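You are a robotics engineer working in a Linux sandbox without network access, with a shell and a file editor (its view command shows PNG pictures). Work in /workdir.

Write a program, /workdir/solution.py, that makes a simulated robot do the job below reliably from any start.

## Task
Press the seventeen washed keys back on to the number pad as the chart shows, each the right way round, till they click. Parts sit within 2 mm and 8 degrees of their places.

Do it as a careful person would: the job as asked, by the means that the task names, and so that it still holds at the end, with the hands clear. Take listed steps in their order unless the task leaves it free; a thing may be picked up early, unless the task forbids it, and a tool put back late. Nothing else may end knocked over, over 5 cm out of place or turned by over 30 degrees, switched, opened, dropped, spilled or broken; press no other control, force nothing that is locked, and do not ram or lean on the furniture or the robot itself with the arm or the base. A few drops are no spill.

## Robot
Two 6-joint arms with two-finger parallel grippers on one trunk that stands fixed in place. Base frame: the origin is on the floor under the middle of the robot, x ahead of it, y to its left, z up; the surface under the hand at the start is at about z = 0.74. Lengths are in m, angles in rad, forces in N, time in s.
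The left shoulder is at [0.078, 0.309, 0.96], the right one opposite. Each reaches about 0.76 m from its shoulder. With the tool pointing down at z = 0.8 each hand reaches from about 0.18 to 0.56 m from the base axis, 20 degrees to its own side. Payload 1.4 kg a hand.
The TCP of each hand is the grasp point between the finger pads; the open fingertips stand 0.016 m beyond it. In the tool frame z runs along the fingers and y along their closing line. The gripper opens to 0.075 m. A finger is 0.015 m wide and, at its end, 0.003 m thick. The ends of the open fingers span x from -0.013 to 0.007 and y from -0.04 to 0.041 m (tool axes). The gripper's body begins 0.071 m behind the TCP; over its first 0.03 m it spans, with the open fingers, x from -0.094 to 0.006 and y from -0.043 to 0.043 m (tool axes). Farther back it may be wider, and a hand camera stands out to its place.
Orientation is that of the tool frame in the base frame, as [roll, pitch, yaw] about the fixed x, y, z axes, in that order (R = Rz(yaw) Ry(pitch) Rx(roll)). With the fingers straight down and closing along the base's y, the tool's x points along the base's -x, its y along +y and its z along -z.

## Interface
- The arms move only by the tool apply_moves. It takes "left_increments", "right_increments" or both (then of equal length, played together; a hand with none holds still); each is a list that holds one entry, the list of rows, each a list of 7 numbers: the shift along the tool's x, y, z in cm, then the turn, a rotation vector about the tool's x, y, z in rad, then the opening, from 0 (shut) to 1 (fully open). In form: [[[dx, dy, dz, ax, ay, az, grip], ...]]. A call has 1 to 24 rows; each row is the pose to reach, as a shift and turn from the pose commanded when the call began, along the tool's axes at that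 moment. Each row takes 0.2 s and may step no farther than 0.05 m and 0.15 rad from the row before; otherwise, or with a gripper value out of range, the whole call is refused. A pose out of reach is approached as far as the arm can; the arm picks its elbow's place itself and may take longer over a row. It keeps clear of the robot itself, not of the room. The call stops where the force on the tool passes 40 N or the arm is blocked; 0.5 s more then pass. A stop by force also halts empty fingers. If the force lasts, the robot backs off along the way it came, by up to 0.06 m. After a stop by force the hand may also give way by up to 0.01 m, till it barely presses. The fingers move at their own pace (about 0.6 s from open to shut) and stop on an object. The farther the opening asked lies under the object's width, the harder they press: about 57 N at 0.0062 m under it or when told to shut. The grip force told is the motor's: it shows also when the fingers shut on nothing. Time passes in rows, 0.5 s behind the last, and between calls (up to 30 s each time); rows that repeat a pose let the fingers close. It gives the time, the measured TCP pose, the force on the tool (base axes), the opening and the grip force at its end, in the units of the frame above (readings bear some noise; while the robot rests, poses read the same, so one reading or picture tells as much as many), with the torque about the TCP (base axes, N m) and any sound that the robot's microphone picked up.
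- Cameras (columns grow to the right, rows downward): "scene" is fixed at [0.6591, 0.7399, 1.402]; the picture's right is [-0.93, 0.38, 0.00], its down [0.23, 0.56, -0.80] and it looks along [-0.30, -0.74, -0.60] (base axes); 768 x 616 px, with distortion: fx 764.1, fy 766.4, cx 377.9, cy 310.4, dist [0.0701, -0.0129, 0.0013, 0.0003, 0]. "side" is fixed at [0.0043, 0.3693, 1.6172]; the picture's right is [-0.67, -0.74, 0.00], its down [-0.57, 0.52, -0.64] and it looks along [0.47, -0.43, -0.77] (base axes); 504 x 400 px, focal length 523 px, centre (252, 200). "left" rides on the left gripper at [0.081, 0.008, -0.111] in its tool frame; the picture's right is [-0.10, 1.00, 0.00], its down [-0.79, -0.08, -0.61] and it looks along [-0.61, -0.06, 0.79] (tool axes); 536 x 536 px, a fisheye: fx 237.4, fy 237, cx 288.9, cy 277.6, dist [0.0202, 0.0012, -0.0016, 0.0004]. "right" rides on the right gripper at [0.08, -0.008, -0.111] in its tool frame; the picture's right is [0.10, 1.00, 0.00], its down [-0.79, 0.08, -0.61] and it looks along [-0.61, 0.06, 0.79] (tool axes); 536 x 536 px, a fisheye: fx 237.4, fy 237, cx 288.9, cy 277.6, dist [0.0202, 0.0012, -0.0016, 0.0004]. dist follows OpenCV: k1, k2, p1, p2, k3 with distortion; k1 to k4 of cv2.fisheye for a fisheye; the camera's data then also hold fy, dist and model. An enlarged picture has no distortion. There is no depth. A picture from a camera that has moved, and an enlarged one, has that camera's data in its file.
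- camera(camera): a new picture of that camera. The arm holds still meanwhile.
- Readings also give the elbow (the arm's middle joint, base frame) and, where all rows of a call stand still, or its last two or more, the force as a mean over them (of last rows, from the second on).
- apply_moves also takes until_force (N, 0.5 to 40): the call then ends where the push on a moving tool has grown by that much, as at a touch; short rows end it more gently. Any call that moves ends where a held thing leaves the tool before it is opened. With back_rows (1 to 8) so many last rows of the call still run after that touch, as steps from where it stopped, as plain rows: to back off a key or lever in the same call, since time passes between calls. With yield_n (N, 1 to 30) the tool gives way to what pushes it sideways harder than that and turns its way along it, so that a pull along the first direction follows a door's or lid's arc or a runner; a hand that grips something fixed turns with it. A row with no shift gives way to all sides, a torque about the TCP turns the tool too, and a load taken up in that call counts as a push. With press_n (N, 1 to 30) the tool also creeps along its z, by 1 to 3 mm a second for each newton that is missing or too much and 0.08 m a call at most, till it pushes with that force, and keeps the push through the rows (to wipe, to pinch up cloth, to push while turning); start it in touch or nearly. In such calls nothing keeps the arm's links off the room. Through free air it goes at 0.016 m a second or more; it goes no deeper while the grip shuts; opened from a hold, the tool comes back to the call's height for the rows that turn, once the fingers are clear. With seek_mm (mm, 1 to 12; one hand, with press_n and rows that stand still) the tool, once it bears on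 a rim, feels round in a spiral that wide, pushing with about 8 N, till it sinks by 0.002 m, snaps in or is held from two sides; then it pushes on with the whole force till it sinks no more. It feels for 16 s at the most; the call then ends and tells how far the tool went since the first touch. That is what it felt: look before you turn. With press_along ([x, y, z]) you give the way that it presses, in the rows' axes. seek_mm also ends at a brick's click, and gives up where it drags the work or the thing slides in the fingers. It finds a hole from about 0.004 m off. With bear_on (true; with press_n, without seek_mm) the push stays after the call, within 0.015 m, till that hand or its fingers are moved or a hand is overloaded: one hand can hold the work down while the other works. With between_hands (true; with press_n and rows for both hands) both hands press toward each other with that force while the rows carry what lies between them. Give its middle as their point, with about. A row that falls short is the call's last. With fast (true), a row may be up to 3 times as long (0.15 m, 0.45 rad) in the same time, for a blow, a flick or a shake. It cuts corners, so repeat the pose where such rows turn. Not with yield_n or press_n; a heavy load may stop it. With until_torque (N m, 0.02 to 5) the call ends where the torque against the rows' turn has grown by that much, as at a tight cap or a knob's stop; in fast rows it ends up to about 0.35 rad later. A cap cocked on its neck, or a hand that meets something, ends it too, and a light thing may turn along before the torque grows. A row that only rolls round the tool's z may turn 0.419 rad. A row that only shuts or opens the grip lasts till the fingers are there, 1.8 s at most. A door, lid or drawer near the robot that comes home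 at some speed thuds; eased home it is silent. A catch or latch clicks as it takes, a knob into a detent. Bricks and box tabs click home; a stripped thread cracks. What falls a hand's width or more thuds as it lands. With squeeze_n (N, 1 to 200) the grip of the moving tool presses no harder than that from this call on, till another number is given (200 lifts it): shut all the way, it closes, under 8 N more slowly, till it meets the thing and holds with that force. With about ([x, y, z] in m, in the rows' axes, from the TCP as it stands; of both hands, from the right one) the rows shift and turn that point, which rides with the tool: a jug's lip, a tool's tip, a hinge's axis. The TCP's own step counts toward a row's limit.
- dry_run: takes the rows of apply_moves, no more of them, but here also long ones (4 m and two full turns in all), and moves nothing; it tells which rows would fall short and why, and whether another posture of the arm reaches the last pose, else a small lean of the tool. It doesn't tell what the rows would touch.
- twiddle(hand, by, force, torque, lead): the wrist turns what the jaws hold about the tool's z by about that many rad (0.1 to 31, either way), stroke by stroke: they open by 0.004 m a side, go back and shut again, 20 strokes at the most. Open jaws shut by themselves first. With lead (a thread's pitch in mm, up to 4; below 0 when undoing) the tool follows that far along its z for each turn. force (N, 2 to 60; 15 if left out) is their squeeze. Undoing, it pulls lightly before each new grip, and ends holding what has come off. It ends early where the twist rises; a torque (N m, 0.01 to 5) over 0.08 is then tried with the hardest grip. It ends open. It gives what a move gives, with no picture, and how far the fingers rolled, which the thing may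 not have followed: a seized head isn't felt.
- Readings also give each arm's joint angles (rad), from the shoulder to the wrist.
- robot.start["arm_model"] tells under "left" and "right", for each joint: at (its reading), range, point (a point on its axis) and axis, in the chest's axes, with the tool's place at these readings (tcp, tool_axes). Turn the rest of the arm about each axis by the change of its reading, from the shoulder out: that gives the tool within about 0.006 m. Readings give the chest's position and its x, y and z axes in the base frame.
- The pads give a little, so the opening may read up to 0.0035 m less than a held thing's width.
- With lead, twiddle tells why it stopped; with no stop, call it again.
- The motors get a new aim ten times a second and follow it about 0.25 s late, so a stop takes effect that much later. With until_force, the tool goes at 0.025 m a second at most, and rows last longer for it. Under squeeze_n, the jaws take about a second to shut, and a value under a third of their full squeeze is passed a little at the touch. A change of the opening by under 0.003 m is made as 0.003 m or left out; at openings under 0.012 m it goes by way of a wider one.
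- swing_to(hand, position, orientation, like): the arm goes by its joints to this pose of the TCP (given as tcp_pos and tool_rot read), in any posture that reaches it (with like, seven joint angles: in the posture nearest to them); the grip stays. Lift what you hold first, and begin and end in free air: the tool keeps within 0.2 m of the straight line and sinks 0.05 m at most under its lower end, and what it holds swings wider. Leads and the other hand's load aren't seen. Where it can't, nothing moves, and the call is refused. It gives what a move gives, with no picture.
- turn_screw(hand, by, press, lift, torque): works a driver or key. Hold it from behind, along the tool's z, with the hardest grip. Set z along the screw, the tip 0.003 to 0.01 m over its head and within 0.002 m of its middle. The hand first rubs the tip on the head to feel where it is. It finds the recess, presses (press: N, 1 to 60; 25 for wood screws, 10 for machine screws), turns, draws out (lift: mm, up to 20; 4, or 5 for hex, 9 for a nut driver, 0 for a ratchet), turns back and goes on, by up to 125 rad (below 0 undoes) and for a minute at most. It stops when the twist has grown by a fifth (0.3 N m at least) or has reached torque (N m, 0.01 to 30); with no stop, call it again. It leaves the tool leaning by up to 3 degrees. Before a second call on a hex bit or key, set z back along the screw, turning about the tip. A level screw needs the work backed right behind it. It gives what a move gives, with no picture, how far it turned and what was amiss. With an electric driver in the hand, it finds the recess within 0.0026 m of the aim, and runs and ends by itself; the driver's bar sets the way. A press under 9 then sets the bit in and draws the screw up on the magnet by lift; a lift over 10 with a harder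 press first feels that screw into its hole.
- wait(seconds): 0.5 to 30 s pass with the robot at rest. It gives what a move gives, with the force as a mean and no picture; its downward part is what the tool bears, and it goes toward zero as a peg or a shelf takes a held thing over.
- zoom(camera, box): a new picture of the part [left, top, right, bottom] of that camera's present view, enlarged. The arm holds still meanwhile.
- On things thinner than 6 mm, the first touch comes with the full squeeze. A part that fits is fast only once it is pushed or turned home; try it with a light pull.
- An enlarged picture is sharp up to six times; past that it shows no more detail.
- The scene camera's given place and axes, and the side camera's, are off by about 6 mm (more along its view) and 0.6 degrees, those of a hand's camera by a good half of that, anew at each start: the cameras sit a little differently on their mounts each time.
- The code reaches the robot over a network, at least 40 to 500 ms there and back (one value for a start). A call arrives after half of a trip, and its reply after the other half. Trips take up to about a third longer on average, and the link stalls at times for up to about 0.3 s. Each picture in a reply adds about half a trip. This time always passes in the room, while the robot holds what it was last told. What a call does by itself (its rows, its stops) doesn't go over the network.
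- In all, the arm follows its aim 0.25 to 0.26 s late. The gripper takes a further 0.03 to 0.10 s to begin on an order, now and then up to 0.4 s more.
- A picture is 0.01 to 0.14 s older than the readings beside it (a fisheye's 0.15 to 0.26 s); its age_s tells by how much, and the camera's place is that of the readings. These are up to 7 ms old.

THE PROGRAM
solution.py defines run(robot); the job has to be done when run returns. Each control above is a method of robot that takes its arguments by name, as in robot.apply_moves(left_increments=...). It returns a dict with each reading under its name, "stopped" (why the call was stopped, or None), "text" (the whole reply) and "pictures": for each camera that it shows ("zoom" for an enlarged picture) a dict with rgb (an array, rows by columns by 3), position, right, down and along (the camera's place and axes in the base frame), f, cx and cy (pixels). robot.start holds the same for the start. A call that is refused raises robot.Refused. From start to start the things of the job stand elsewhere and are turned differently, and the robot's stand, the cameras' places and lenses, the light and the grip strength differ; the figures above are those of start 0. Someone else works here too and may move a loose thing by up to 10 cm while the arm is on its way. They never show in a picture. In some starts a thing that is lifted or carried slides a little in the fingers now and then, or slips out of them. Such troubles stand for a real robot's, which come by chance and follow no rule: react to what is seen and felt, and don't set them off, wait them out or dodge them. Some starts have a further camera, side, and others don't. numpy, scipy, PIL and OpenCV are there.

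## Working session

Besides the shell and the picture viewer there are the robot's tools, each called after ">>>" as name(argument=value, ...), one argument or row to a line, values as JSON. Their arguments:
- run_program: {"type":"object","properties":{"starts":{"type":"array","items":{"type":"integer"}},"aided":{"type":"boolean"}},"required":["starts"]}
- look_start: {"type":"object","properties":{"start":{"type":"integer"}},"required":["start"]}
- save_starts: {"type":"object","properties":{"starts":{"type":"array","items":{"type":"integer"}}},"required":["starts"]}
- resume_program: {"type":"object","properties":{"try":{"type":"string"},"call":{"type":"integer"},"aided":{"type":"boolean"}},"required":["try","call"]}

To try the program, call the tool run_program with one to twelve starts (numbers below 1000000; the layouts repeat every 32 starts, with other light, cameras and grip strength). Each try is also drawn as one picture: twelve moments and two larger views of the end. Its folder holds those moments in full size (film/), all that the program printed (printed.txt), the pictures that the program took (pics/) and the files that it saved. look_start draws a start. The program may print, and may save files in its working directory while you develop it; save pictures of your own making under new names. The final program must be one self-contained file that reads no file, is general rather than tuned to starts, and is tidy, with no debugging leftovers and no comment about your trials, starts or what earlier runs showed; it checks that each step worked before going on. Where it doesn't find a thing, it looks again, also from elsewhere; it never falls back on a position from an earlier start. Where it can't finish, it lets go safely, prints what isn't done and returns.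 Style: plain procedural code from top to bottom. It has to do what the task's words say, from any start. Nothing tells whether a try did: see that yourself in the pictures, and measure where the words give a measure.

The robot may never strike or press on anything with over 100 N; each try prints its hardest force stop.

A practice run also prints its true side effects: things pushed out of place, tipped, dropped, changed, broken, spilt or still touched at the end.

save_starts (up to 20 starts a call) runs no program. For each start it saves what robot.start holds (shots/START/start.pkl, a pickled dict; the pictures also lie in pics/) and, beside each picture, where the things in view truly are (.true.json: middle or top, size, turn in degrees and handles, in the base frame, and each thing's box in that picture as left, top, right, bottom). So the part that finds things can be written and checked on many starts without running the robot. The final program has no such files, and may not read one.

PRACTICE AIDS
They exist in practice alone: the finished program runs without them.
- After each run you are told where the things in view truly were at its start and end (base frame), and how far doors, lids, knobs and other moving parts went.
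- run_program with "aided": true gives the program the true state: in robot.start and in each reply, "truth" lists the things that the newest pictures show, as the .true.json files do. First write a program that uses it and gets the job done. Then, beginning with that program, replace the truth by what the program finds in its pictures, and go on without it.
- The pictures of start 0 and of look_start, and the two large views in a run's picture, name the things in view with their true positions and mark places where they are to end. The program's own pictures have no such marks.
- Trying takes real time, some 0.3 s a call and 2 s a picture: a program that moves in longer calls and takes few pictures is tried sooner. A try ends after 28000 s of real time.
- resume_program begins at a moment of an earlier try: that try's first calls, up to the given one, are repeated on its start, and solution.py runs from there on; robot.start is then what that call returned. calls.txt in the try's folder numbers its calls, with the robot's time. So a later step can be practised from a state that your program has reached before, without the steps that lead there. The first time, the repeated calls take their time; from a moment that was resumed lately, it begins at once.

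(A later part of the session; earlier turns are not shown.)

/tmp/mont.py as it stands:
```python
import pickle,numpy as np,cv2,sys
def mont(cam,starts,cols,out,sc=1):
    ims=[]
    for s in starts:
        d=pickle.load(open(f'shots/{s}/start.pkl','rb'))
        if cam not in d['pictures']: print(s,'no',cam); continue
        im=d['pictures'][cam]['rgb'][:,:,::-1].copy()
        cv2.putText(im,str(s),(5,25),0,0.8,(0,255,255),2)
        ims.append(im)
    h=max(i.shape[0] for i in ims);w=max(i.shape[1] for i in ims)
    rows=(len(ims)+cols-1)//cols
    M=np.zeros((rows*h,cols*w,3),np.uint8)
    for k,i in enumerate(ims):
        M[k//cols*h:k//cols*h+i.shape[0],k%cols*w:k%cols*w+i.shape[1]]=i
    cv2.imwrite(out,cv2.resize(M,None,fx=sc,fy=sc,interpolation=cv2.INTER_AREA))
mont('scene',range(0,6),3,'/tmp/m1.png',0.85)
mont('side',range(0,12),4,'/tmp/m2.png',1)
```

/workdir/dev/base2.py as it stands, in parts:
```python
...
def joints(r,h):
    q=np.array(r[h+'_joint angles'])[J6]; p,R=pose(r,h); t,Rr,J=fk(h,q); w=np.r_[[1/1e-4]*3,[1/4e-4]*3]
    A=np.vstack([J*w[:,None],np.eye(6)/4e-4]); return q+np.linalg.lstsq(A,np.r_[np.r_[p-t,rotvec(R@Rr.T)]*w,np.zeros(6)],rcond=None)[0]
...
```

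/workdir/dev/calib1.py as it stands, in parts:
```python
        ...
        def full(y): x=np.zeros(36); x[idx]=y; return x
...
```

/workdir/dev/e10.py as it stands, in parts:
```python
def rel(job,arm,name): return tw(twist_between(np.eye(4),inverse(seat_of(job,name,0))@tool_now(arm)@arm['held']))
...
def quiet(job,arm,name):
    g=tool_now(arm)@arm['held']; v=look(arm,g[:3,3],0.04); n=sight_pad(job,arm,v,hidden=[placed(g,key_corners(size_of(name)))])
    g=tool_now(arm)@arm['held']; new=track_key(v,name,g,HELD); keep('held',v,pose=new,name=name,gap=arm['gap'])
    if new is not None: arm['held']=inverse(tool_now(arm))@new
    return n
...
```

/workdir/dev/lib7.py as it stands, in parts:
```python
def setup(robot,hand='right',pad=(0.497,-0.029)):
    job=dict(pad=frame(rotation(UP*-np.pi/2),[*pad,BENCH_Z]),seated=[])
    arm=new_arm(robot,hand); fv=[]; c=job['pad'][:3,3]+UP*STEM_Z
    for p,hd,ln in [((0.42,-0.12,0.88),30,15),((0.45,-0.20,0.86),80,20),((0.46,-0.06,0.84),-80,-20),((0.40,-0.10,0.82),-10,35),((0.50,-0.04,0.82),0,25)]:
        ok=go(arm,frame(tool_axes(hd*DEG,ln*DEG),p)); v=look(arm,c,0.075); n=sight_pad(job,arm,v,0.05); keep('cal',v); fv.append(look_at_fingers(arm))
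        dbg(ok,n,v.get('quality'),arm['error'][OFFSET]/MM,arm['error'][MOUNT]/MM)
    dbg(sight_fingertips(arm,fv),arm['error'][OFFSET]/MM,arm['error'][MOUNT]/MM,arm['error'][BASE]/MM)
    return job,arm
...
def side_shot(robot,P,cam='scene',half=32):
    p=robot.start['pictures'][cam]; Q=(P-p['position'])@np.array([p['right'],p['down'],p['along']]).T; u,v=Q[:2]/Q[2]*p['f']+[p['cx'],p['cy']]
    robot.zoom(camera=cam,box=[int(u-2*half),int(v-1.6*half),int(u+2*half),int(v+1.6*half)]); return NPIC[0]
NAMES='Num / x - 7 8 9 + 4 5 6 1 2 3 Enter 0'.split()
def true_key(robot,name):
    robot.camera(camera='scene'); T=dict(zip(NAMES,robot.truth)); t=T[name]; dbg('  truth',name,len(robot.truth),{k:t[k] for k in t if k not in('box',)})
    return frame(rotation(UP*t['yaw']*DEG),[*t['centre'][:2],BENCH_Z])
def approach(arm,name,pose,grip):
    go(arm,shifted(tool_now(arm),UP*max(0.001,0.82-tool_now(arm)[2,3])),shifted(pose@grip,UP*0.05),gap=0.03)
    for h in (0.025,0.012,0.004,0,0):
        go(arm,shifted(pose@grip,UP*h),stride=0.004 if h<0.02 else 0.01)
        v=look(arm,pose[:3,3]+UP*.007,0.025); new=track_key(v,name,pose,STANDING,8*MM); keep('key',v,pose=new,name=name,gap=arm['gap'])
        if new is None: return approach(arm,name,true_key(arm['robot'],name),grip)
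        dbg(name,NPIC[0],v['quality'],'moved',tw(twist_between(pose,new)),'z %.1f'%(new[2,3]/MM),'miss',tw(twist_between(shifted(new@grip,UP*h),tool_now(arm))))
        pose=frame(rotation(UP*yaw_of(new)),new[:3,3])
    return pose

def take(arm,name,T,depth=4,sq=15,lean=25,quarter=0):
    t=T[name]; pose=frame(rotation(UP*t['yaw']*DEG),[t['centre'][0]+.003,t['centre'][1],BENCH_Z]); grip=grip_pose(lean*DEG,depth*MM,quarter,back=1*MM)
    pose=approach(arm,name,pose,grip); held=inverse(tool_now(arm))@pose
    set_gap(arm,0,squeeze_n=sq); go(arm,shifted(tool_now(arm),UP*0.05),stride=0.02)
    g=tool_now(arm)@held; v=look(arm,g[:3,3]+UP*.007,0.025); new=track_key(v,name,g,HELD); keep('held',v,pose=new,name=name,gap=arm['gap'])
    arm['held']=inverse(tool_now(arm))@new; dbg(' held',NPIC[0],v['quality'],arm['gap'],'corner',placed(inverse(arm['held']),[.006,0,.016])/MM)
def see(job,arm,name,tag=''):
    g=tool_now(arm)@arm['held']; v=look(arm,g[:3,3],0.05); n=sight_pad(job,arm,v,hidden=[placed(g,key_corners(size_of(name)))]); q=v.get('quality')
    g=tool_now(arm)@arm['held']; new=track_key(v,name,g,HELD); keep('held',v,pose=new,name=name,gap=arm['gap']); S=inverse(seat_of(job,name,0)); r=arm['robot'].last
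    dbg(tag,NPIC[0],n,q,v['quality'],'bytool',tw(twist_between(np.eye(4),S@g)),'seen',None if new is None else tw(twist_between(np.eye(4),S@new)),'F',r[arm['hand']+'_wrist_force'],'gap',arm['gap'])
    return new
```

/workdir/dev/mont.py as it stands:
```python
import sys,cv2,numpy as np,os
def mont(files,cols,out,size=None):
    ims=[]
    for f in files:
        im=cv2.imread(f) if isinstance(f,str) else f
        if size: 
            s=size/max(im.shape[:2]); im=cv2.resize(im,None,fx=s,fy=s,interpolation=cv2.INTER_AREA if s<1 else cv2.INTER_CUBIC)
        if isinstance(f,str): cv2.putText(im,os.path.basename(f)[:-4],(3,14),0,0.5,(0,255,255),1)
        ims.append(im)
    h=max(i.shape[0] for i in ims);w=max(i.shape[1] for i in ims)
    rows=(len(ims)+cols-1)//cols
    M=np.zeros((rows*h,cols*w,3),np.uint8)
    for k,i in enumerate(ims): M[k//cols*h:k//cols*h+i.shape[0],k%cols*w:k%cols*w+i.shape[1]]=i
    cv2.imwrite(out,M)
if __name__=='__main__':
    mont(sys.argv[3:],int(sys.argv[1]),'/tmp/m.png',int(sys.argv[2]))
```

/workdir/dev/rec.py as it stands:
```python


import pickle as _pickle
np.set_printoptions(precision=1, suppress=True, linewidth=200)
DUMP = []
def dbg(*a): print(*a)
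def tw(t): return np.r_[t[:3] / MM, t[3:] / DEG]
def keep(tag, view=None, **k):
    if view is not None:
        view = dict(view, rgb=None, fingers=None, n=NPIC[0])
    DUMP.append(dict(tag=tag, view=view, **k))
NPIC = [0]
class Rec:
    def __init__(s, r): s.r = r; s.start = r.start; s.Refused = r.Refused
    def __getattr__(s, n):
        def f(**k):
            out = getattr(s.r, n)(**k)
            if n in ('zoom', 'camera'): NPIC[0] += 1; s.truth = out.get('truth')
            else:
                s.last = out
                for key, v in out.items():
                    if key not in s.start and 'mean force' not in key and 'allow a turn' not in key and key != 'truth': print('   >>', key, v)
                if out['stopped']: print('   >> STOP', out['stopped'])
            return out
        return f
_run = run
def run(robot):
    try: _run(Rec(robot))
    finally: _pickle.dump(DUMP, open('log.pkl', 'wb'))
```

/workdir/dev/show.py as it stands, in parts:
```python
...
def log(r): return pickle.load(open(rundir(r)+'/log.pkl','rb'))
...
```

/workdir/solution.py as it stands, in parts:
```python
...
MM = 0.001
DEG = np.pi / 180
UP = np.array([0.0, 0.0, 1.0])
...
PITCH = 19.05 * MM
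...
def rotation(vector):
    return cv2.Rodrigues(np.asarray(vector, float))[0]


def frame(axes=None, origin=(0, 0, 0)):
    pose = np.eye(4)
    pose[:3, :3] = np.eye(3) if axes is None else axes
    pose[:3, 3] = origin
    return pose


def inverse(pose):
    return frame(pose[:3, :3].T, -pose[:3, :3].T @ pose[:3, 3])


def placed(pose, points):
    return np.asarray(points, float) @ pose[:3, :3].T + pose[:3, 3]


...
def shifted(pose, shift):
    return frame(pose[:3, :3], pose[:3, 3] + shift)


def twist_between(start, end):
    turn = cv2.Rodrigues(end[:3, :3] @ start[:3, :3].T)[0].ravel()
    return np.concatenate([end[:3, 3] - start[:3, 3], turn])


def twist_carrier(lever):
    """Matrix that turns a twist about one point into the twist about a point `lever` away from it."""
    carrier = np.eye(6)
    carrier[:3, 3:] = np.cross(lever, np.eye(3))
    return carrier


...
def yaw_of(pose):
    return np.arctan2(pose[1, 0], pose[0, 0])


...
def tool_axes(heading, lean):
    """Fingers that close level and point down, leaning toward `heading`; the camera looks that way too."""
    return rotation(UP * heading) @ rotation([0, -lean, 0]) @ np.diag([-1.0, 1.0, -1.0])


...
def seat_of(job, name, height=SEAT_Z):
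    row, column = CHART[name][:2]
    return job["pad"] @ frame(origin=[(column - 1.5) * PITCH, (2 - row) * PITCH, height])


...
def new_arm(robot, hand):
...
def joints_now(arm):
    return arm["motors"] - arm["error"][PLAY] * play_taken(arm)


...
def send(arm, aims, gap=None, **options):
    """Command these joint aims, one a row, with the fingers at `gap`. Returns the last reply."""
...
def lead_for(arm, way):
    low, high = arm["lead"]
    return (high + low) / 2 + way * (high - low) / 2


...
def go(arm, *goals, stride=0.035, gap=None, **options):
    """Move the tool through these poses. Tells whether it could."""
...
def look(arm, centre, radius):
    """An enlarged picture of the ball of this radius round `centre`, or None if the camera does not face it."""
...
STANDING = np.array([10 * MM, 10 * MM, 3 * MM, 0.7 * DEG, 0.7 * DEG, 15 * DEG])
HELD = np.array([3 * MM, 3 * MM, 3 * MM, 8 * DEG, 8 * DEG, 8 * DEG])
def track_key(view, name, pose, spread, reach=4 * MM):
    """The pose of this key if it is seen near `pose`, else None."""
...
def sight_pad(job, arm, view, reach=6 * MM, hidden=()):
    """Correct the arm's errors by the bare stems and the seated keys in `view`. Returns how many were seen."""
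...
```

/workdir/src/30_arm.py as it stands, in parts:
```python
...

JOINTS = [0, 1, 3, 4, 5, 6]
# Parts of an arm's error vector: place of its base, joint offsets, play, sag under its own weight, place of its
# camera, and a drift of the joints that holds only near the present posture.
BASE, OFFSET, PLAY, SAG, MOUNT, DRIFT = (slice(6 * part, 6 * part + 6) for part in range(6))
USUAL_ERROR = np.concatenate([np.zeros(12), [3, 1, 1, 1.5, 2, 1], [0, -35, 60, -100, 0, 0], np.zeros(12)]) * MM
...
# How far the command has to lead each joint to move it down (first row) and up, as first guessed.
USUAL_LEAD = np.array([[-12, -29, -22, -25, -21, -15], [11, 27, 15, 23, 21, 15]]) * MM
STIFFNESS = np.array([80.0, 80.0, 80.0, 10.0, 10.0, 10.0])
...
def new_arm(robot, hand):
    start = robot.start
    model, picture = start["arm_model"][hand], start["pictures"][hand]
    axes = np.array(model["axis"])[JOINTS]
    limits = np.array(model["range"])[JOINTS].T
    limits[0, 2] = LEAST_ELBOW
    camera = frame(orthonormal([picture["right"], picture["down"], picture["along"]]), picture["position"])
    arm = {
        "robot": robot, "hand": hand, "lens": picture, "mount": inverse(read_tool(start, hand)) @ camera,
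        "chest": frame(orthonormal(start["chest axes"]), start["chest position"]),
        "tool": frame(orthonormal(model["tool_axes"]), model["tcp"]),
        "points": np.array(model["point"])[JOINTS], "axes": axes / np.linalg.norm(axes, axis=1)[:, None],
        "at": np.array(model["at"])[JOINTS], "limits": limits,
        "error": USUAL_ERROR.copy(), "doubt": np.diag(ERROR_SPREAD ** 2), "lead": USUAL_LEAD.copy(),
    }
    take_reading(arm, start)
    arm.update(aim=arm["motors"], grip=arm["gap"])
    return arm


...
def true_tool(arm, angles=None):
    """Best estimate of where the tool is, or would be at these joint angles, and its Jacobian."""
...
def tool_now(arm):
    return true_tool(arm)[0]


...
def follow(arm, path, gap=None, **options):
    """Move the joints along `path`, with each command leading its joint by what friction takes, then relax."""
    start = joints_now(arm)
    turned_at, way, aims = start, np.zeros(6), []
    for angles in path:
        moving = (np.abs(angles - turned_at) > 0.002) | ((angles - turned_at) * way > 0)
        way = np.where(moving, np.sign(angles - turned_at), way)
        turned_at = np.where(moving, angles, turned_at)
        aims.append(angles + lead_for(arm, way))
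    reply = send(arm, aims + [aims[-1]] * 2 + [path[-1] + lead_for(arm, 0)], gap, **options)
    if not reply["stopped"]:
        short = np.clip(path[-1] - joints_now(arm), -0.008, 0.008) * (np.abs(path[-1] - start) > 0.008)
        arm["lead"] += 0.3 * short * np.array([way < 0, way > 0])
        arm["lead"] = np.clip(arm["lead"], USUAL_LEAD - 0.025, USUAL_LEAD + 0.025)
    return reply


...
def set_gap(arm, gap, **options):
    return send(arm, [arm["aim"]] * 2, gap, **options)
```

View /tmp/m.png

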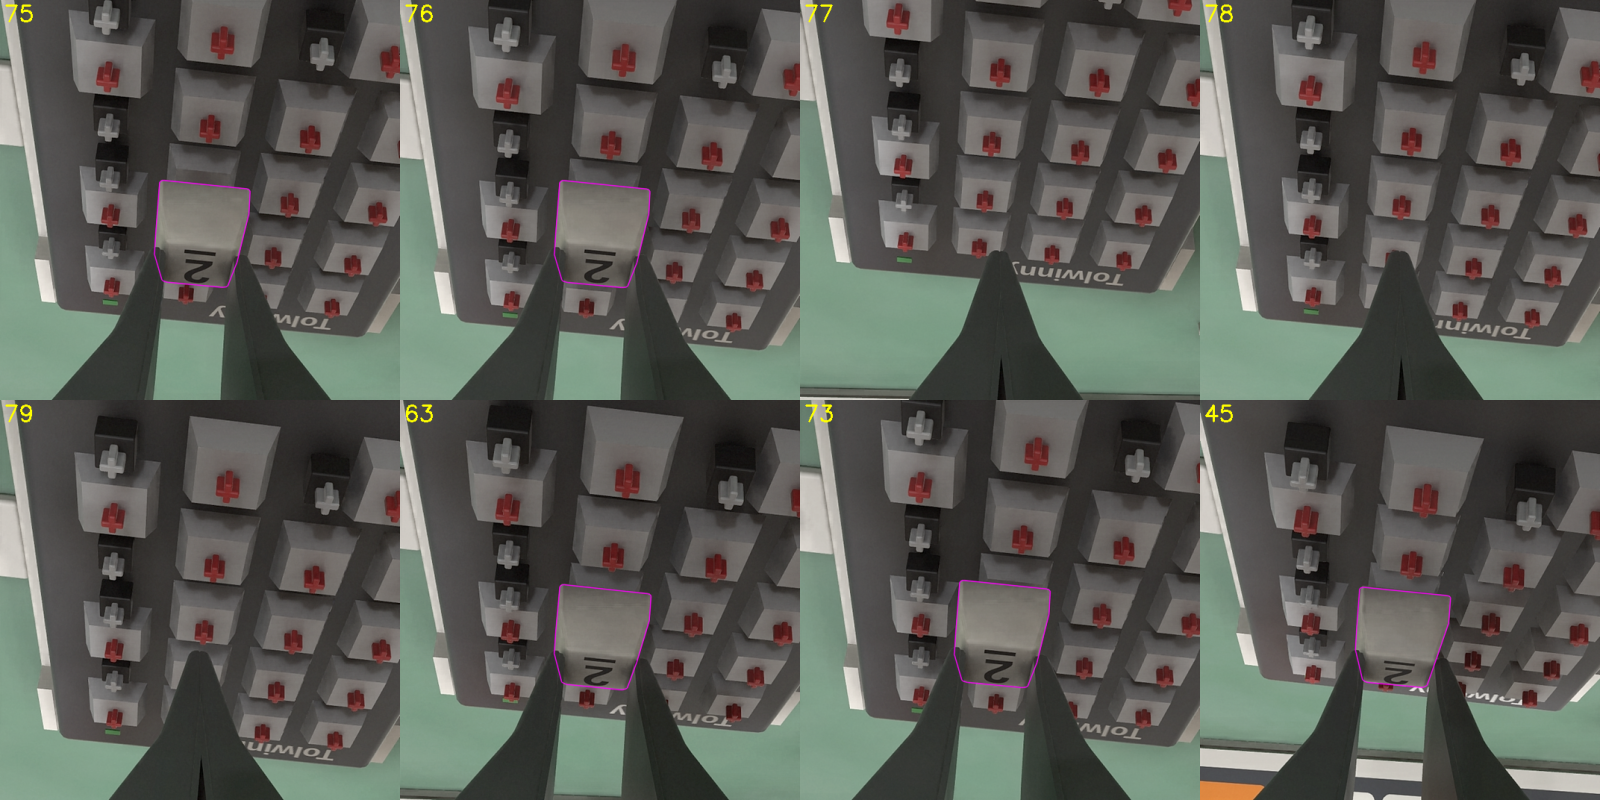

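```bash
cd /workdir
cat > /tmp/a.py <<'E'
import sys; sys.path.insert(0,'dev')
from show import *
L=[e for e in log(17) if e['tag']=='fine']; print(len(L))
for e in L[5:65]: print(' | '.join('%5.1f %5.1f (%5.1f)'%(e['dq'][j]*1e3,e['got'][j]*1e3,(e['lead'][j])*1e3) for j in (1,3,4)),'  ',e['got'][[0,2,5]]*1e3)
E
python /tmp/a.py
```

```text
145
 -2.3  -0.0 (-35.2) |   0.0   0.0 ( -0.8) |   6.0   1.1 ( 29.5)    [ 0.1 -0.1 -0.1]
  5.9   4.1 ( 26.8) | -16.7 -13.4 (-25.1) |  -7.4  -8.5 (-22.4)    [-0.6 -0.8 -0.4]
  2.0  -0.5 ( 27.5) |  -2.6  -5.2 (-26.4) |   0.0   0.0 (  4.8)    [0.9 1.5 0.1]
  2.1   4.9 ( 28.5) |   0.0   1.0 ( -1.6) |   1.5  11.4 ( 31.5)    [-0.3 -1.9 -0.4]
 -2.2  -0.9 (-37.9) |   1.6  -0.5 ( 22.2) | -10.9 -13.5 (-21.9)    [0.9 1.3 0. ]
 -1.5   0.1 (-38.4) |   0.0   0.8 ( -1.2) |   5.1  11.6 ( 29.5)    [-0.2 -1.1 -0.2]
 -1.2  -0.4 (-39.1) |   0.8   3.9 ( 23.1) |  -7.3  -3.6 (-20.9)    [0.6 1.4 0.8]
  7.0   8.1 ( 27.4) |   3.7   5.7 ( 21.8) |  -2.3  -3.1 (-22.4)    [ 0.3 -0.3  0.8]
 -0.8  -1.0 (-39.4) |  -1.4  -0.2 (-25.4) |   2.0  10.3 ( 27.5)    [0.  0.3 0.2]
  0.0   0.3 ( -6.2) |  -1.6  -3.6 (-25.9) |  -8.1  -5.3 (-22.0)    [ 0.8  0.3 -0.3]
 16.7  13.8 ( 27.0) |   7.5   9.8 ( 21.0) |   2.1   4.2 ( 25.5)    [ 0.1 -0.5 -0.2]
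  3.5   7.2 ( 28.2) |  -2.0  -7.7 (-25.1) |  -1.4  -3.7 (-23.1)    [ 0.3 -0.2  1. ]
 -3.5  -3.9 (-39.3) |   5.9   1.4 ( 20.1) |   3.4   6.6 ( 24.7)    [0.  0.  0.8]
  0.5   7.1 ( 26.7) |   4.3   3.4 ( 21.9) |  -2.6  -6.9 (-22.2)    [ 0.2 -1.9  0.1]
 -5.7  -0.6 (-39.2) |   3.3  -0.6 ( 22.3) |   5.2   2.4 ( 23.4)    [ 0.1  0.2 -0.1]
 -5.1  -9.6 (-41.2) |   3.6   0.3 ( 23.9) |   3.1   4.4 ( 24.5)    [-0.5  1.8  0.7]
  7.7   2.7 ( 26.8) |   0.0   0.2 (  2.3) | -10.4  -7.4 (-20.8)    [1.7 0.8 0. ]
  5.1   5.6 ( 28.8) |  -1.8  -2.9 (-20.7) |   1.8   2.4 ( 24.0)    [ 1.7  0.1 -0.6]
  0.0  -0.2 ( -5.4) |   0.0   1.5 (  2.5) |   4.2   4.7 ( 23.8)    [-0.7 -0.6  0.8]
  5.9   7.4 ( 28.6) |   0.0  -0.0 (  2.5) |   5.0   7.5 ( 23.6)    [-0.6  0.  -0.2]
 -1.5  -0.3 (-39.4) |   0.0  -0.0 (  2.5) |  -3.6  -5.4 (-22.0)    [ 0.   0.1 -0.7]
 -1.6  -1.1 (-39.8) |   2.2   3.3 ( 25.2) |  -1.2   0.6 (-21.3)    [0.6 2.6 0.5]
 -1.4  -0.1 (-40.1) |  -4.2   0.0 (-20.2) |   0.0  -0.1 (  0.3)    [-0.9 -0.6 -0.3]
 -1.2  -0.1 (-40.6) |  -3.4  -1.4 (-21.9) |  -1.8  -7.7 (-22.0)    [-0.7 -1.9 -1.5]
  0.0   0.2 ( -6.5) |   0.0   0.1 (  1.0) |   3.8   5.4 ( 22.6)    [1.4 0.1 2.1]
  0.0  -0.3 ( -6.5) |   0.0   0.2 (  1.0) |   3.1   4.3 ( 22.0)    [ 0.1 -0.2 -0.6]
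  7.6   3.4 ( 28.0) |   4.3   3.4 ( 24.8) |  -3.7  -4.3 (-20.0)    [ 0.1 -0.7  0.4]
  4.6   4.5 ( 29.7) |   1.8   6.5 ( 25.1) |   1.2  -0.1 ( 21.5)    [ 0.8  2.4 -0.5]
 -0.6  -0.9 (-41.0) |  -7.6  -6.7 (-22.7) |   3.7   3.7 ( 22.0)    [-0.9 -1.6  0.4]
  0.8   4.1 ( 29.7) |   0.9   0.1 ( 23.2) |  -2.3  -1.7 (-19.8)    [ 0.7  1.8 -0. ]
 -3.7   0.7 (-40.9) |  -1.3  -3.3 (-23.1) |   1.3   3.0 ( 22.0)    [ 0.5 -2.  -0.2]
 -3.4  -1.3 (-42.7) |   4.1   7.3 ( 23.5) |   0.0  -0.5 (  0.6)    [-0.   0.3 -0. ]
  6.0   5.6 ( 28.4) |   4.9   5.5 ( 22.3) |  -3.0  -5.4 (-20.0)    [-0.4  0.4 -0. ]
 18.0  20.7 ( 28.6) |   4.3   8.4 ( 22.0) |  -4.6  -4.9 (-19.1)    [ 0.7 -0.1  0.3]
 -2.2  -3.7 (-43.5) |  -4.0  -6.9 (-22.2) |   2.9   1.2 ( 21.3)    [-0.7  0.7 -0.7]
  1.0   5.3 ( 27.5) |   1.9   1.6 ( 20.4) |   0.0   2.3 (  1.5)    [ 0.4 -0.7  1.1]
 -3.9  -6.8 (-42.9) |   1.1   0.0 ( 20.5) |  -1.1   0.7 (-18.9)    [-0.5  2.1  0.1]
  2.0   1.1 ( 25.8) |  -1.4  -0.3 (-21.1) |  -2.9  -0.1 (-19.6)    [ 0.2 -0.9 -0.8]
  1.4   4.5 ( 26.2) |   0.0   0.6 ( -0.3) |  -2.3  -3.8 (-20.8)    [-0.5 -0.7  0.3]
  9.4   8.3 ( 26.6) |  -1.6  -4.5 (-19.8) |  -1.1  -3.7 (-22.4)    [-1.3 -0.6 -0.4]
  1.1   1.7 ( 27.0) |   3.8   5.0 ( 20.9) |   0.0   0.1 (  0.3)    [-0.   0.1  0.4]
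  3.9   7.6 ( 26.8) |   1.1  -0.3 ( 20.5) |   1.2   0.4 ( 22.0)    [1.1 0.5 0.1]
 -3.6  -0.2 (-41.7) |   0.0   0.1 (  1.2) |   3.7   0.5 ( 22.3)    [-0.4 -0.3 -0.1]
 -3.2  -5.0 (-43.1) |   0.9   7.2 ( 21.0) |   1.9   4.1 ( 23.6)    [1.6 0.1 0.9]
  2.1   1.6 ( 25.4) |  -6.7   1.1 (-18.7) |   2.5   1.9 ( 22.7)    [-0.3 -1.4 -0.7]
  1.1   2.1 ( 25.6) |  -6.2  -2.8 (-20.7) |   0.0  -0.5 (  0.8)    [0.  2.5 0.2]
 -2.0 -10.3 (-42.4) |  -6.2 -10.6 (-22.0) |   0.0   0.3 (  0.8)    [-0.3  1.1 -0.6]
 21.2  19.1 ( 25.1) |  -2.1  -0.8 (-20.3) |   5.0   0.8 ( 23.0)    [-0.3 -0.7  0.2]
  2.5   2.5 ( 26.0) |  -0.8  -0.2 (-20.8) |   3.6   2.3 ( 24.6)    [ 0.6 -0.4 -0.3]
  0.0  -0.1 ( -7.2) |   0.0   0.0 ( -1.0) |   2.8   1.1 ( 25.2)    [-0.5  0.1 -0.2]
  5.0   6.5 ( 26.0) |   9.3  11.5 ( 19.0) |  -5.2  -1.7 (-21.3)    [ 0.3 -0.7  0.2]
 -1.0  -0.1 (-40.4) |  -1.0  -1.3 (-21.1) |  -2.7  -5.5 (-22.7)    [0.1 0.8 0.7]
 -1.1   0.3 (-40.7) |   0.0   2.5 ( -1.4) |   3.1   9.6 ( 25.9)    [ 1.1 -2.2 -0.2]
  0.0  -0.7 ( -7.9) |   0.0  -2.2 ( -1.4) |  -3.8  -9.8 (-21.6)    [-0.9  2.2 -0.6]
 -0.7   0.6 (-41.3) |   0.0   1.6 ( -1.4) |   3.4   2.3 ( 23.9)    [ 0.5 -2.4  0.2]
  0.0  -0.1 ( -8.2) |   0.0   0.1 ( -1.4) |   2.4   1.5 ( 24.3)    [-0.1  0.3  0. ]
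  4.6  -1.3 ( 26.4) |   8.1   0.0 ( 18.1) |  -9.9  -9.9 (-21.1)    [-0.6  1.3  0. ]
  5.2   8.0 ( 28.4) |   6.7   7.3 ( 20.1) |  -1.5  -2.3 (-21.1)    [ 1. -2.  0.]
 -1.6  -2.5 (-41.8) |   1.4   1.9 ( 19.9) |   3.6   2.6 ( 24.7)    [ 0.3  2.5 -0.5]
  0.0   0.8 ( -7.1) |  -3.2   0.6 (-18.6) |   1.7   4.8 ( 25.1)    [ 0.1 -2.   0.1]
```

```bash
cd /workdir && cat > dev/e9.py <<'E'
def run(robot):
    arm=new_arm(robot,'right'); rng=np.random.default_rng(0)
    go(arm,frame(tool_axes(0,35*DEG),(0.50,-0.04,0.83)),gap=0.015); base=joints_now(arm); arm['lead'][:,1]=[-.036,.022]
    m=np.array([1,1,0,1,1,0])
    for tag in ('ramp','slow','kick','pulse','pulse2'):
        for i in range(50):
            q=joints_now(arm); way=np.sign(rng.normal(size=6)*.01+base-q)*m; dq=way*rng.uniform(0.5,9,6)*MM; rest=arm['aim']; aim=q+dq+lead_for(arm,way)
            if tag=='ramp': rows=[rest+(aim-rest)*s for s in (.5,.8,.95,1,1,1)]
            if tag=='slow': rows=[rest+(aim-rest)*s for s in (.4,.6,.7,.75,.8,.85,.9,.94,.97,.99,1,1,1,1)]
            if tag=='kick': rows=[rest+(aim-rest)*s for s in (.5,.8,.9)]+[aim+way*.005,aim,aim,aim]
            if tag=='pulse': rows=[aim+dq*1.5+way*.005]
            if tag=='pulse2': b=q+lead_for(arm,way*.7); rows=[b,b,aim+dq*.7+way*.003,b]
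            send(arm,rows+[q+dq+lead_for(arm,0.35)]); DUMP.append(dict(tag=tag,view=None,dq=dq,got=joints_now(arm)-q,q=q-base))
E
cat src/*.py dev/e9.py dev/rec.py > solution.py
```

```text
(no output)
```

>>> run_program(
  starts=[0],
  aided=true,
)

```text
start 0: the program ran to its end; ended at 540 s after 251 calls; force stops 0; side effects: none; picture: runs/018_start0/film.png
truly, at the start (base frame, m): blue key middle [0.481, -0.258, 0.747], turned -112.0 degrees; grey key middle [0.385, 0.198, 0.747], turned -81.0 degrees; grey key middle [0.489, 0.206, 0.747], turned -91.0 degrees; grey key middle [0.545, 0.21, 0.747], turned -62.0 degrees; white key middle [0.314, -0.128, 0.747], turned -107.0 degrees; white key middle [0.602, 0.057, 0.747], turned -128.0 degrees; white key middle [0.609, -0.242, 0.747], turned -104.0 degrees; grey key middle [0.382, 0.242, 0.747], turned -94.0 degrees; white key middle [0.662, -0.21, 0.747], turned -150.0 degrees; white key middle [0.549, 0.263, 0.747], turned -65.0 degrees; white key middle [0.46, 0.084, 0.747], turned -74.0 degrees; white key middle [0.479, -0.393, 0.747], turned -82.0 degrees; white key middle [0.456, -0.176, 0.747], turned -98.0 degrees; white key middle [0.386, -0.05, 0.747], turned -38.0 degrees; orange key middle [0.386, -0.236, 0.747], turned -95.0 degrees; white key middle [0.377, -0.285, 0.747], turned -14.0 degrees
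truly, at the end (base frame, m): blue key middle [0.481, -0.258, 0.747], turned -112.0 degrees; grey key middle [0.385, 0.198, 0.747], turned -81.0 degrees; grey key middle [0.489, 0.206, 0.747], turned -91.0 degrees; grey key middle [0.545, 0.21, 0.747], turned -62.0 degrees; white key middle [0.314, -0.128, 0.747], turned -107.0 degrees; white key middle [0.602, 0.057, 0.747], turned -128.0 degrees; white key middle [0.609, -0.242, 0.747], turned -104.0 degrees; grey key middle [0.382, 0.242, 0.747], turned -94.0 degrees; white key middle [0.662, -0.21, 0.747], turned -150.0 degrees; white key middle [0.549, 0.263, 0.747], turned -65.0 degrees; white key middle [0.46, 0.084, 0.747], turned -74.0 degrees; white key middle [0.479, -0.393, 0.747], turned -82.0 degrees; white key middle [0.456, -0.176, 0.747], turned -98.0 degrees; white key middle [0.386, -0.05, 0.747], turned -38.0 degrees; orange key middle [0.386, -0.236, 0.747], turned -95.0 degrees; white key middle [0.377, -0.285, 0.747], turned -14.0 degrees
```

```bash
cd /workdir && cat > /tmp/a.py <<'E'
import sys; sys.path.insert(0,'dev')
from show import *
LL=log(18); ims=[]
for j in (0,1,3,4):
  for tag in ('ramp','slow','kick','pulse','pulse2'):
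    L=[e for e in LL if e['tag']==tag]; x=np.array([e['dq'][j] for e in L])*1e3; y=np.array([e['got'][j] for e in L])*1e3
    im=np.full((260,260,3),255,np.uint8); cv2.line(im,(10,210),(250,50),(200,200,200)); cv2.line(im,(0,130),(260,130),(200,200,200)); cv2.rectangle(im,(0,0),(259,259),(0,0,0))
    for i,(a,b) in enumerate(zip(x,y)): cv2.circle(im,(int(130+12*a),int(130-8*b)),2,(255,0,0) if i and a*x[i-1]>0 else (0,0,255),-1)
    X=np.c_[x,np.sign(x),np.ones(len(x))]; r=y-X@np.linalg.lstsq(X,y,rcond=None)[0]
    cv2.putText(im,'J%d %s %.1f'%(j+1,tag,r.std()),(5,18),0,.55,(0,0,0)); ims.append(im)
mont(ims,5,'/tmp/m.png')
E
python /tmp/a.py
```

```text
(no output)
```

View /tmp/m.png

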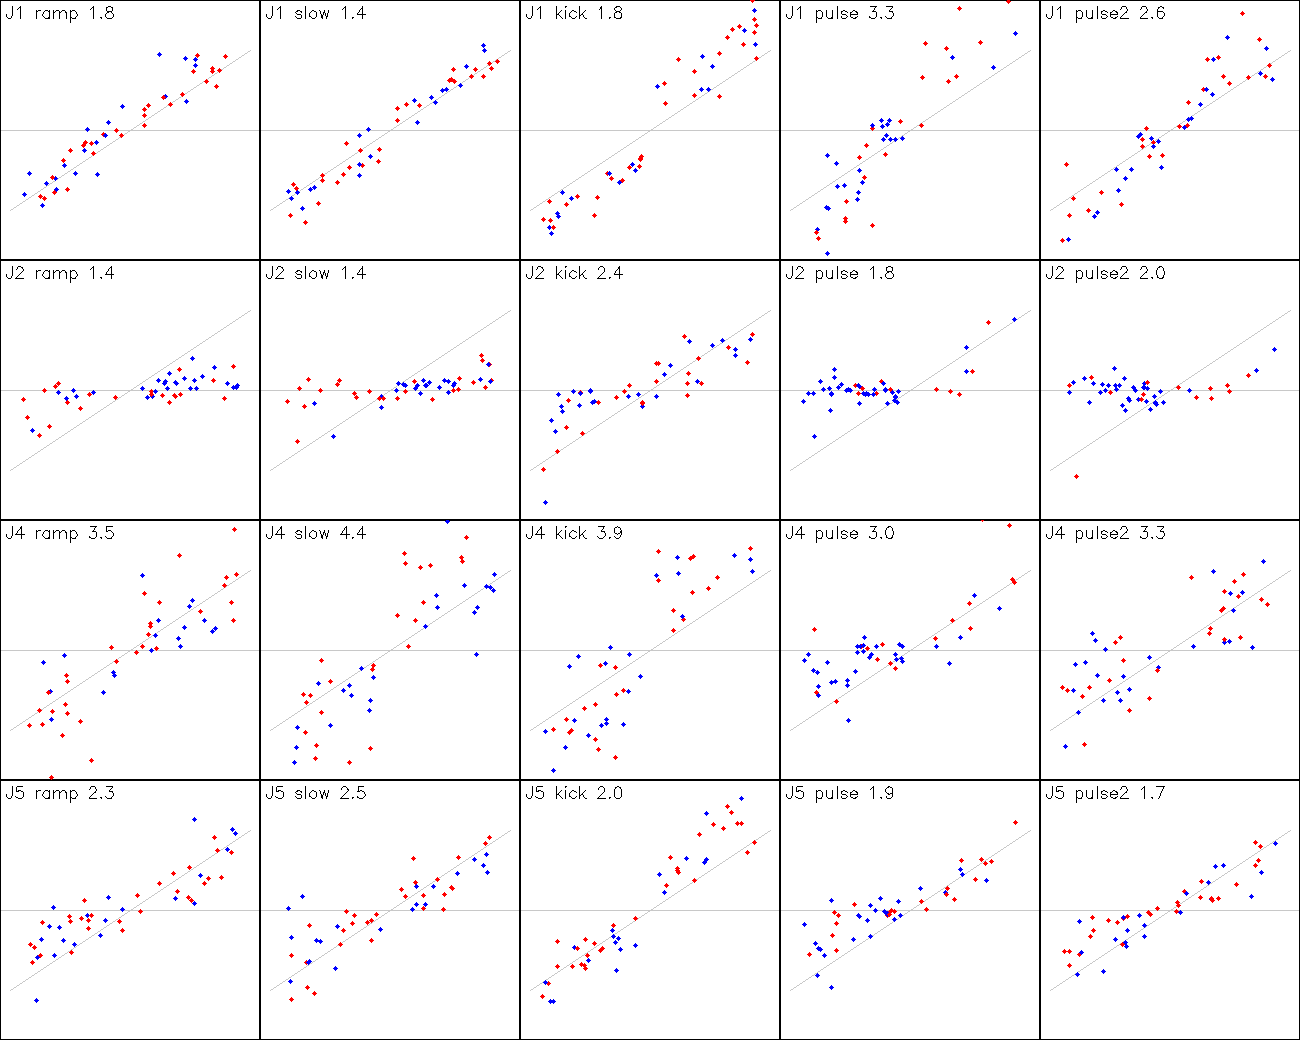

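```bash
cd /workdir && cat >> src/30_arm.py <<'E'


def point_jacobian(arm, offset):
    """Where the point at `offset` in the tool frame is, and how it moves with the joints."""
    tool, jacobian = true_tool(arm)
    return placed(tool, offset), (twist_carrier(tool[:3, :3] @ offset) @ jacobian)[:3]


def trim_turns(arm, offset, target, landing):
    """Turns of shoulder and wrist that bring a point of the tool to `target`, and the miss that each takes out.

    With `landing`, the point has only to meet the target when the shoulder lowers it.
    """
    point, jacobian = point_jacobian(arm, offset)
    turns = np.zeros(6)
    turns[TRIMMED] = np.linalg.solve(jacobian[:, TRIMMED], target - point)
    if landing:
        jacobian = jacobian - np.outer(jacobian[:, SHOULDER], jacobian[2] / jacobian[2, SHOULDER])
    return turns, jacobian * turns


def trim(arm, offset, target, tolerance, landing=False):
    """Tap the joints along until a point of the tool is at `target`. Returns the miss that there was at first."""
    first_miss = np.linalg.norm(trim_turns(arm, offset, target, landing)[1].sum(axis=1))
    for tap in range(12):
        turns, misses = trim_turns(arm, offset, target, landing)
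        if np.linalg.norm(misses.sum(axis=1)) < tolerance:
            break
        turns = np.clip(turns, -0.02, 0.02) * (np.linalg.norm(misses, axis=0) > tolerance / 2.5)
        start, way = joints_now(arm), np.sign(turns)
        braced = start + lead_for(arm, 0.7 * way + 0.35 * (way == 0))
        peak = start + lead_for(arm, way + 0.35 * (way == 0)) + 1.5 * turns + np.where(way < 0, *arm["tap"])
        send(arm, [braced, peak, braced + turns, start + turns + lead_for(arm, 0.35)])
        short = np.clip(start + turns - joints_now(arm), -0.004, 0.004)
        arm["tap"] = np.clip(arm["tap"] + 0.5 * short * np.array([way < 0, way > 0]), -0.02, 0.02)
    dbg("     trim", tap, "%.2f -> %.2f" % (first_miss / MM, np.linalg.norm(misses.sum(axis=1)) / MM))
    return first_miss
E
python - <<'E'
s=open('src/30_arm.py').read()
s=s.replace('JOINTS = [0, 1, 3, 4, 5, 6]\n','JOINTS = [0, 1, 3, 4, 5, 6]\nSHOULDER = 1\nTRIMMED = [SHOULDER, 3, 4]\n')
s=s.replace('"lead": USUAL_LEAD.copy(),\n','"lead": USUAL_LEAD.copy(),\n        "tap": np.outer([-1, 1], [0, 6, 0, 4, 4, 0]) * MM,\n')
s=s.replace('path[-1] + lead_for(arm, 0)]','path[-1] + lead_for(arm, 0.35)]').replace('[[-12, -29, -22, -25, -21, -15], [11, 27,','[[-12, -35, -22, -25, -21, -15], [11, 25,')
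open('src/30_arm.py','w').write(s)
s=open('dev/e10.py').read(); s=s[:s.index('def run(robot)')]
s+='''
def approach(arm,name,pose,grip):
    gap=0.03+(name=='0')*PITCH
    go(arm,shifted(tool_now(arm),UP*max(0.001,0.82-tool_now(arm)[2,3])),shifted(pose@grip,UP*0.05),gap=gap)
    for h in (0.02,0.005,0,-1):
        if h>=0: go(arm,shifted(pose@grip,UP*h),stride=0.004 if h<0.02 else 0.01)
        else: trim(arm,np.array([.006,0,.016]),placed(pose@grip,[.006,0,.016]),0.5*MM)
        v=look(arm,pose[:3,3]+UP*.007,0.03); new=track_key(v,name,pose,STANDING,10*MM); keep('key',v,pose=new,name=name,gap=arm['gap'])
        if new is None: return approach(arm,name,true_key(arm['robot'],name),grip)
        dbg(name,NPIC[0],v['quality'],'moved',tw(twist_between(pose,new)),'z %.1f'%(new[2,3]/MM),'miss',tw(twist_between(shifted(new@grip,UP*max(h,0)),tool_now(arm))))
        pose=frame(rotation(UP*yaw_of(new)),new[:3,3])
    return pose
def run(robot):
    job,arm=setup(robot); T=dict(zip(NAMES,robot.start['truth'])); np.set_printoptions(precision=2)
    for name,depth,sq in (('1',5,10),('3',5,6),('2',5,10),('Enter',5,10)):
        take(arm,name,T,depth=depth,sq=sq,lean=25)
        def at(h): return seat_of(job,name,h*MM)@inverse(arm['held'])
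        go(arm,at(55),at(44)); quiet(job,arm,name); go(arm,at(32.5),stride=0.003)
        for k in range(4):
            n=quiet(job,arm,name); dbg(' hover',NPIC[0],n,rel(job,arm,name))
            if trim(arm,arm['held'][:3,3],seat_of(job,name,29*MM)[:3,3],0.35*MM,True)<0.6*MM: break
        q=joints_now(arm); aim=arm['aim'].copy(); a1=aim.copy(); a1[1]=q[1]+arm['lead'][1,1]; a2=a1.copy(); a2[1]+=0.012+trim_turns(arm,arm['held'][:3,3],seat_of(job,name,27*MM)[:3,3],True)[0][1]
        r=send(arm,list(np.linspace(a1,a2,6))+[a2]*3); quiet(job,arm,name); dbg(' down',NPIC[0],rel(job,arm,name),r.get('right_mean force'),arm['gap'])
        if rel(job,arm,name)[2]<28.3:
            q=joints_now(arm); J=point_jacobian(arm,arm['held'][:3,3])[1]
            for F in (5,9,13,17,22,28):
                a=q+lead_for(arm,0)-J[2]*F/STIFFNESS
                r=send(arm,list(np.linspace(arm['aim'],a,4))+[a]*4); quiet(job,arm,name); dbg(' F',F,NPIC[0],rel(job,arm,name),r.get('right_mean force'),(joints_now(arm)-q)/MM,arm['gap'])
            a=q+lead_for(arm,0); send(arm,list(np.linspace(arm['aim'],a,4))+[a]*2); quiet(job,arm,name); dbg(' relax',rel(job,arm,name),-J[2]/STIFFNESS/MM)
        side_shot(robot,seat_of(job,name)[:3,3])
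        set_gap(arm,arm['gap']+0.0032); dbg(arm['gap'],robot.last['right_gripper_force']); go(arm,shifted(tool_now(arm),UP*0.02),stride=0.005); side_shot(robot,seat_of(job,name)[:3,3])
        job['seated'].append(name)
        v=look(arm,seat_of(job,name)[:3,3],0.05); sight_pad(job,arm,v); new=track_key(v,name,seat_of(job,name,26.5*MM),HELD);keep('held',v,pose=new,name=name,gap=arm['gap'])
        if new is not None: dbg('final',NPIC[0],tw(twist_between(np.eye(4),inverse(seat_of(job,name,0))@new)))
    dbg(arm['lead']/MM,arm['tap']/MM)
'''
open('dev/e11.py','w').write(s)
E
cat src/*.py dev/lib7.py dev/e11.py dev/rec.py > solution.py
```

```text
(no output)
```

>>> run_program(
  starts=[0],
  aided=true,
)

```text
start 0: the program crashed; ended at 5312 s after 4075 calls; force stops 0; side effects: none; picture: runs/019_start0/film.png
truly, at the start (base frame, m): blue key middle [0.481, -0.258, 0.747], turned -112.0 degrees; grey key middle [0.385, 0.198, 0.747], turned -81.0 degrees; grey key middle [0.489, 0.206, 0.747], turned -91.0 degrees; grey key middle [0.545, 0.21, 0.747], turned -62.0 degrees; white key middle [0.314, -0.128, 0.747], turned -107.0 degrees; white key middle [0.602, 0.057, 0.747], turned -128.0 degrees; white key middle [0.609, -0.242, 0.747], turned -104.0 degrees; grey key middle [0.382, 0.242, 0.747], turned -94.0 degrees; white key middle [0.662, -0.21, 0.747], turned -150.0 degrees; white key middle [0.549, 0.263, 0.747], turned -65.0 degrees; white key middle [0.46, 0.084, 0.747], turned -74.0 degrees; white key middle [0.479, -0.393, 0.747], turned -82.0 degrees; white key middle [0.456, -0.176, 0.747], turned -98.0 degrees; white key middle [0.386, -0.05, 0.747], turned -38.0 degrees; orange key middle [0.386, -0.236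, 0.747], turned -95.0 degrees; white key middle [0.377, -0.285, 0.747], turned -14.0 degrees
truly, at the end (base frame, m): blue key middle [0.54, -0.26, 0.747], turned -96.0 degrees; grey key middle [0.385, 0.198, 0.747], turned -81.0 degrees; grey key middle [0.489, 0.206, 0.747], turned -91.0 degrees; grey key middle [0.545, 0.21, 0.747], turned -62.0 degrees; white key middle [0.314, -0.128, 0.747], turned -107.0 degrees; white key middle [0.602, 0.057, 0.747], turned -128.0 degrees; white key middle [0.609, -0.242, 0.747], turned -104.0 degrees; grey key middle [0.382, 0.242, 0.747], turned -94.0 degrees; white key middle [0.662, -0.21, 0.747], turned -150.0 degrees; white key middle [0.549, 0.263, 0.747], turned -65.0 degrees; white key middle [0.46, 0.084, 0.747], turned -74.0 degrees; white key middle [0.35, -0.122, 0.747], turned 106.0 degrees; white key middle [0.453, -0.236, 0.779], turned -96.0 degrees; white key middle [0.451, -0.255, 0.779], turned -96.0 degrees; orange key middle [0.408, -0.237, 0.747], turned -95.0 degrees; white key middle [0.404, -0.283, 0.747], turned -19.0 degrees
^^^^^^^^^^^^^^^^^^^^^^^^^^^^^^^^^^^^^^^^^^
  File "solution.py", line 786, in approach
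    if new is None: return approach(arm,name,true_key(arm['robot'],name),grip)
                           ~~~~~~~~^^^^^^^^^^^^^^^^^^^^^^^^^^^^^^^^^^^^^^^^^^^
  [Previous line repeated 978 more times]
  File "solution.py", line 781, in approach
    go(arm,shifted(tool_now(arm),UP*max(0.001,0.82-tool_now(arm)[2,3])),shifted(pose@grip,UP*0.05),gap=gap)
    ~~^^^^^^^^^^^^^^^^^^^^^^^^^^^^^^^^^^^^^^^^^^^^^^^^^^^^^^^^^^^^^^^^^^^^^^^^^^^^^^^^^^^^^^^^^^^^^^^^^^^^^
  File "solution.py", line 387, in go
    return not follow(arm, path[1:], gap, **options)["stopped"]
               ~~~~~~^^^^^^^^^^^^^^^^^^^^^^^^^^^^^^^
  File "solution.py", line 353, in follow
    reply = send(arm, aims + [aims[-1]] * 2 + [path[-1] + lead_for(arm, 0.35)], gap, **options)
  File "solution.py", line 332, in send
    reply = arm["robot"].apply_moves(**{arm["hand"] + "_increments": [rows]}, **options)
  File "solution.py", line 829, in f
    out = getattr(s.r, n)(**k)
    ~~~~~~~~~^^^^^^^^^^^^^^^^^^^^^^^^^^^^^^^^^^^^^^^^^^^^^^^^^^^^^^^^^^^^^^^^^^^^^^^^^^^^^^^^^^^^
    for chunk in iterable:
                 ^^^^^^^^
    yield from _iterencode_dict(o, _current_indent_level)
    yield from chunks
    yield from chunks
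    yield from chunks
    yield from chunks
    yield buf + _floatstr(value)
                ~~~~~~~~~^^^^^^^
RecursionError: maximum recursion depth exceeded
```

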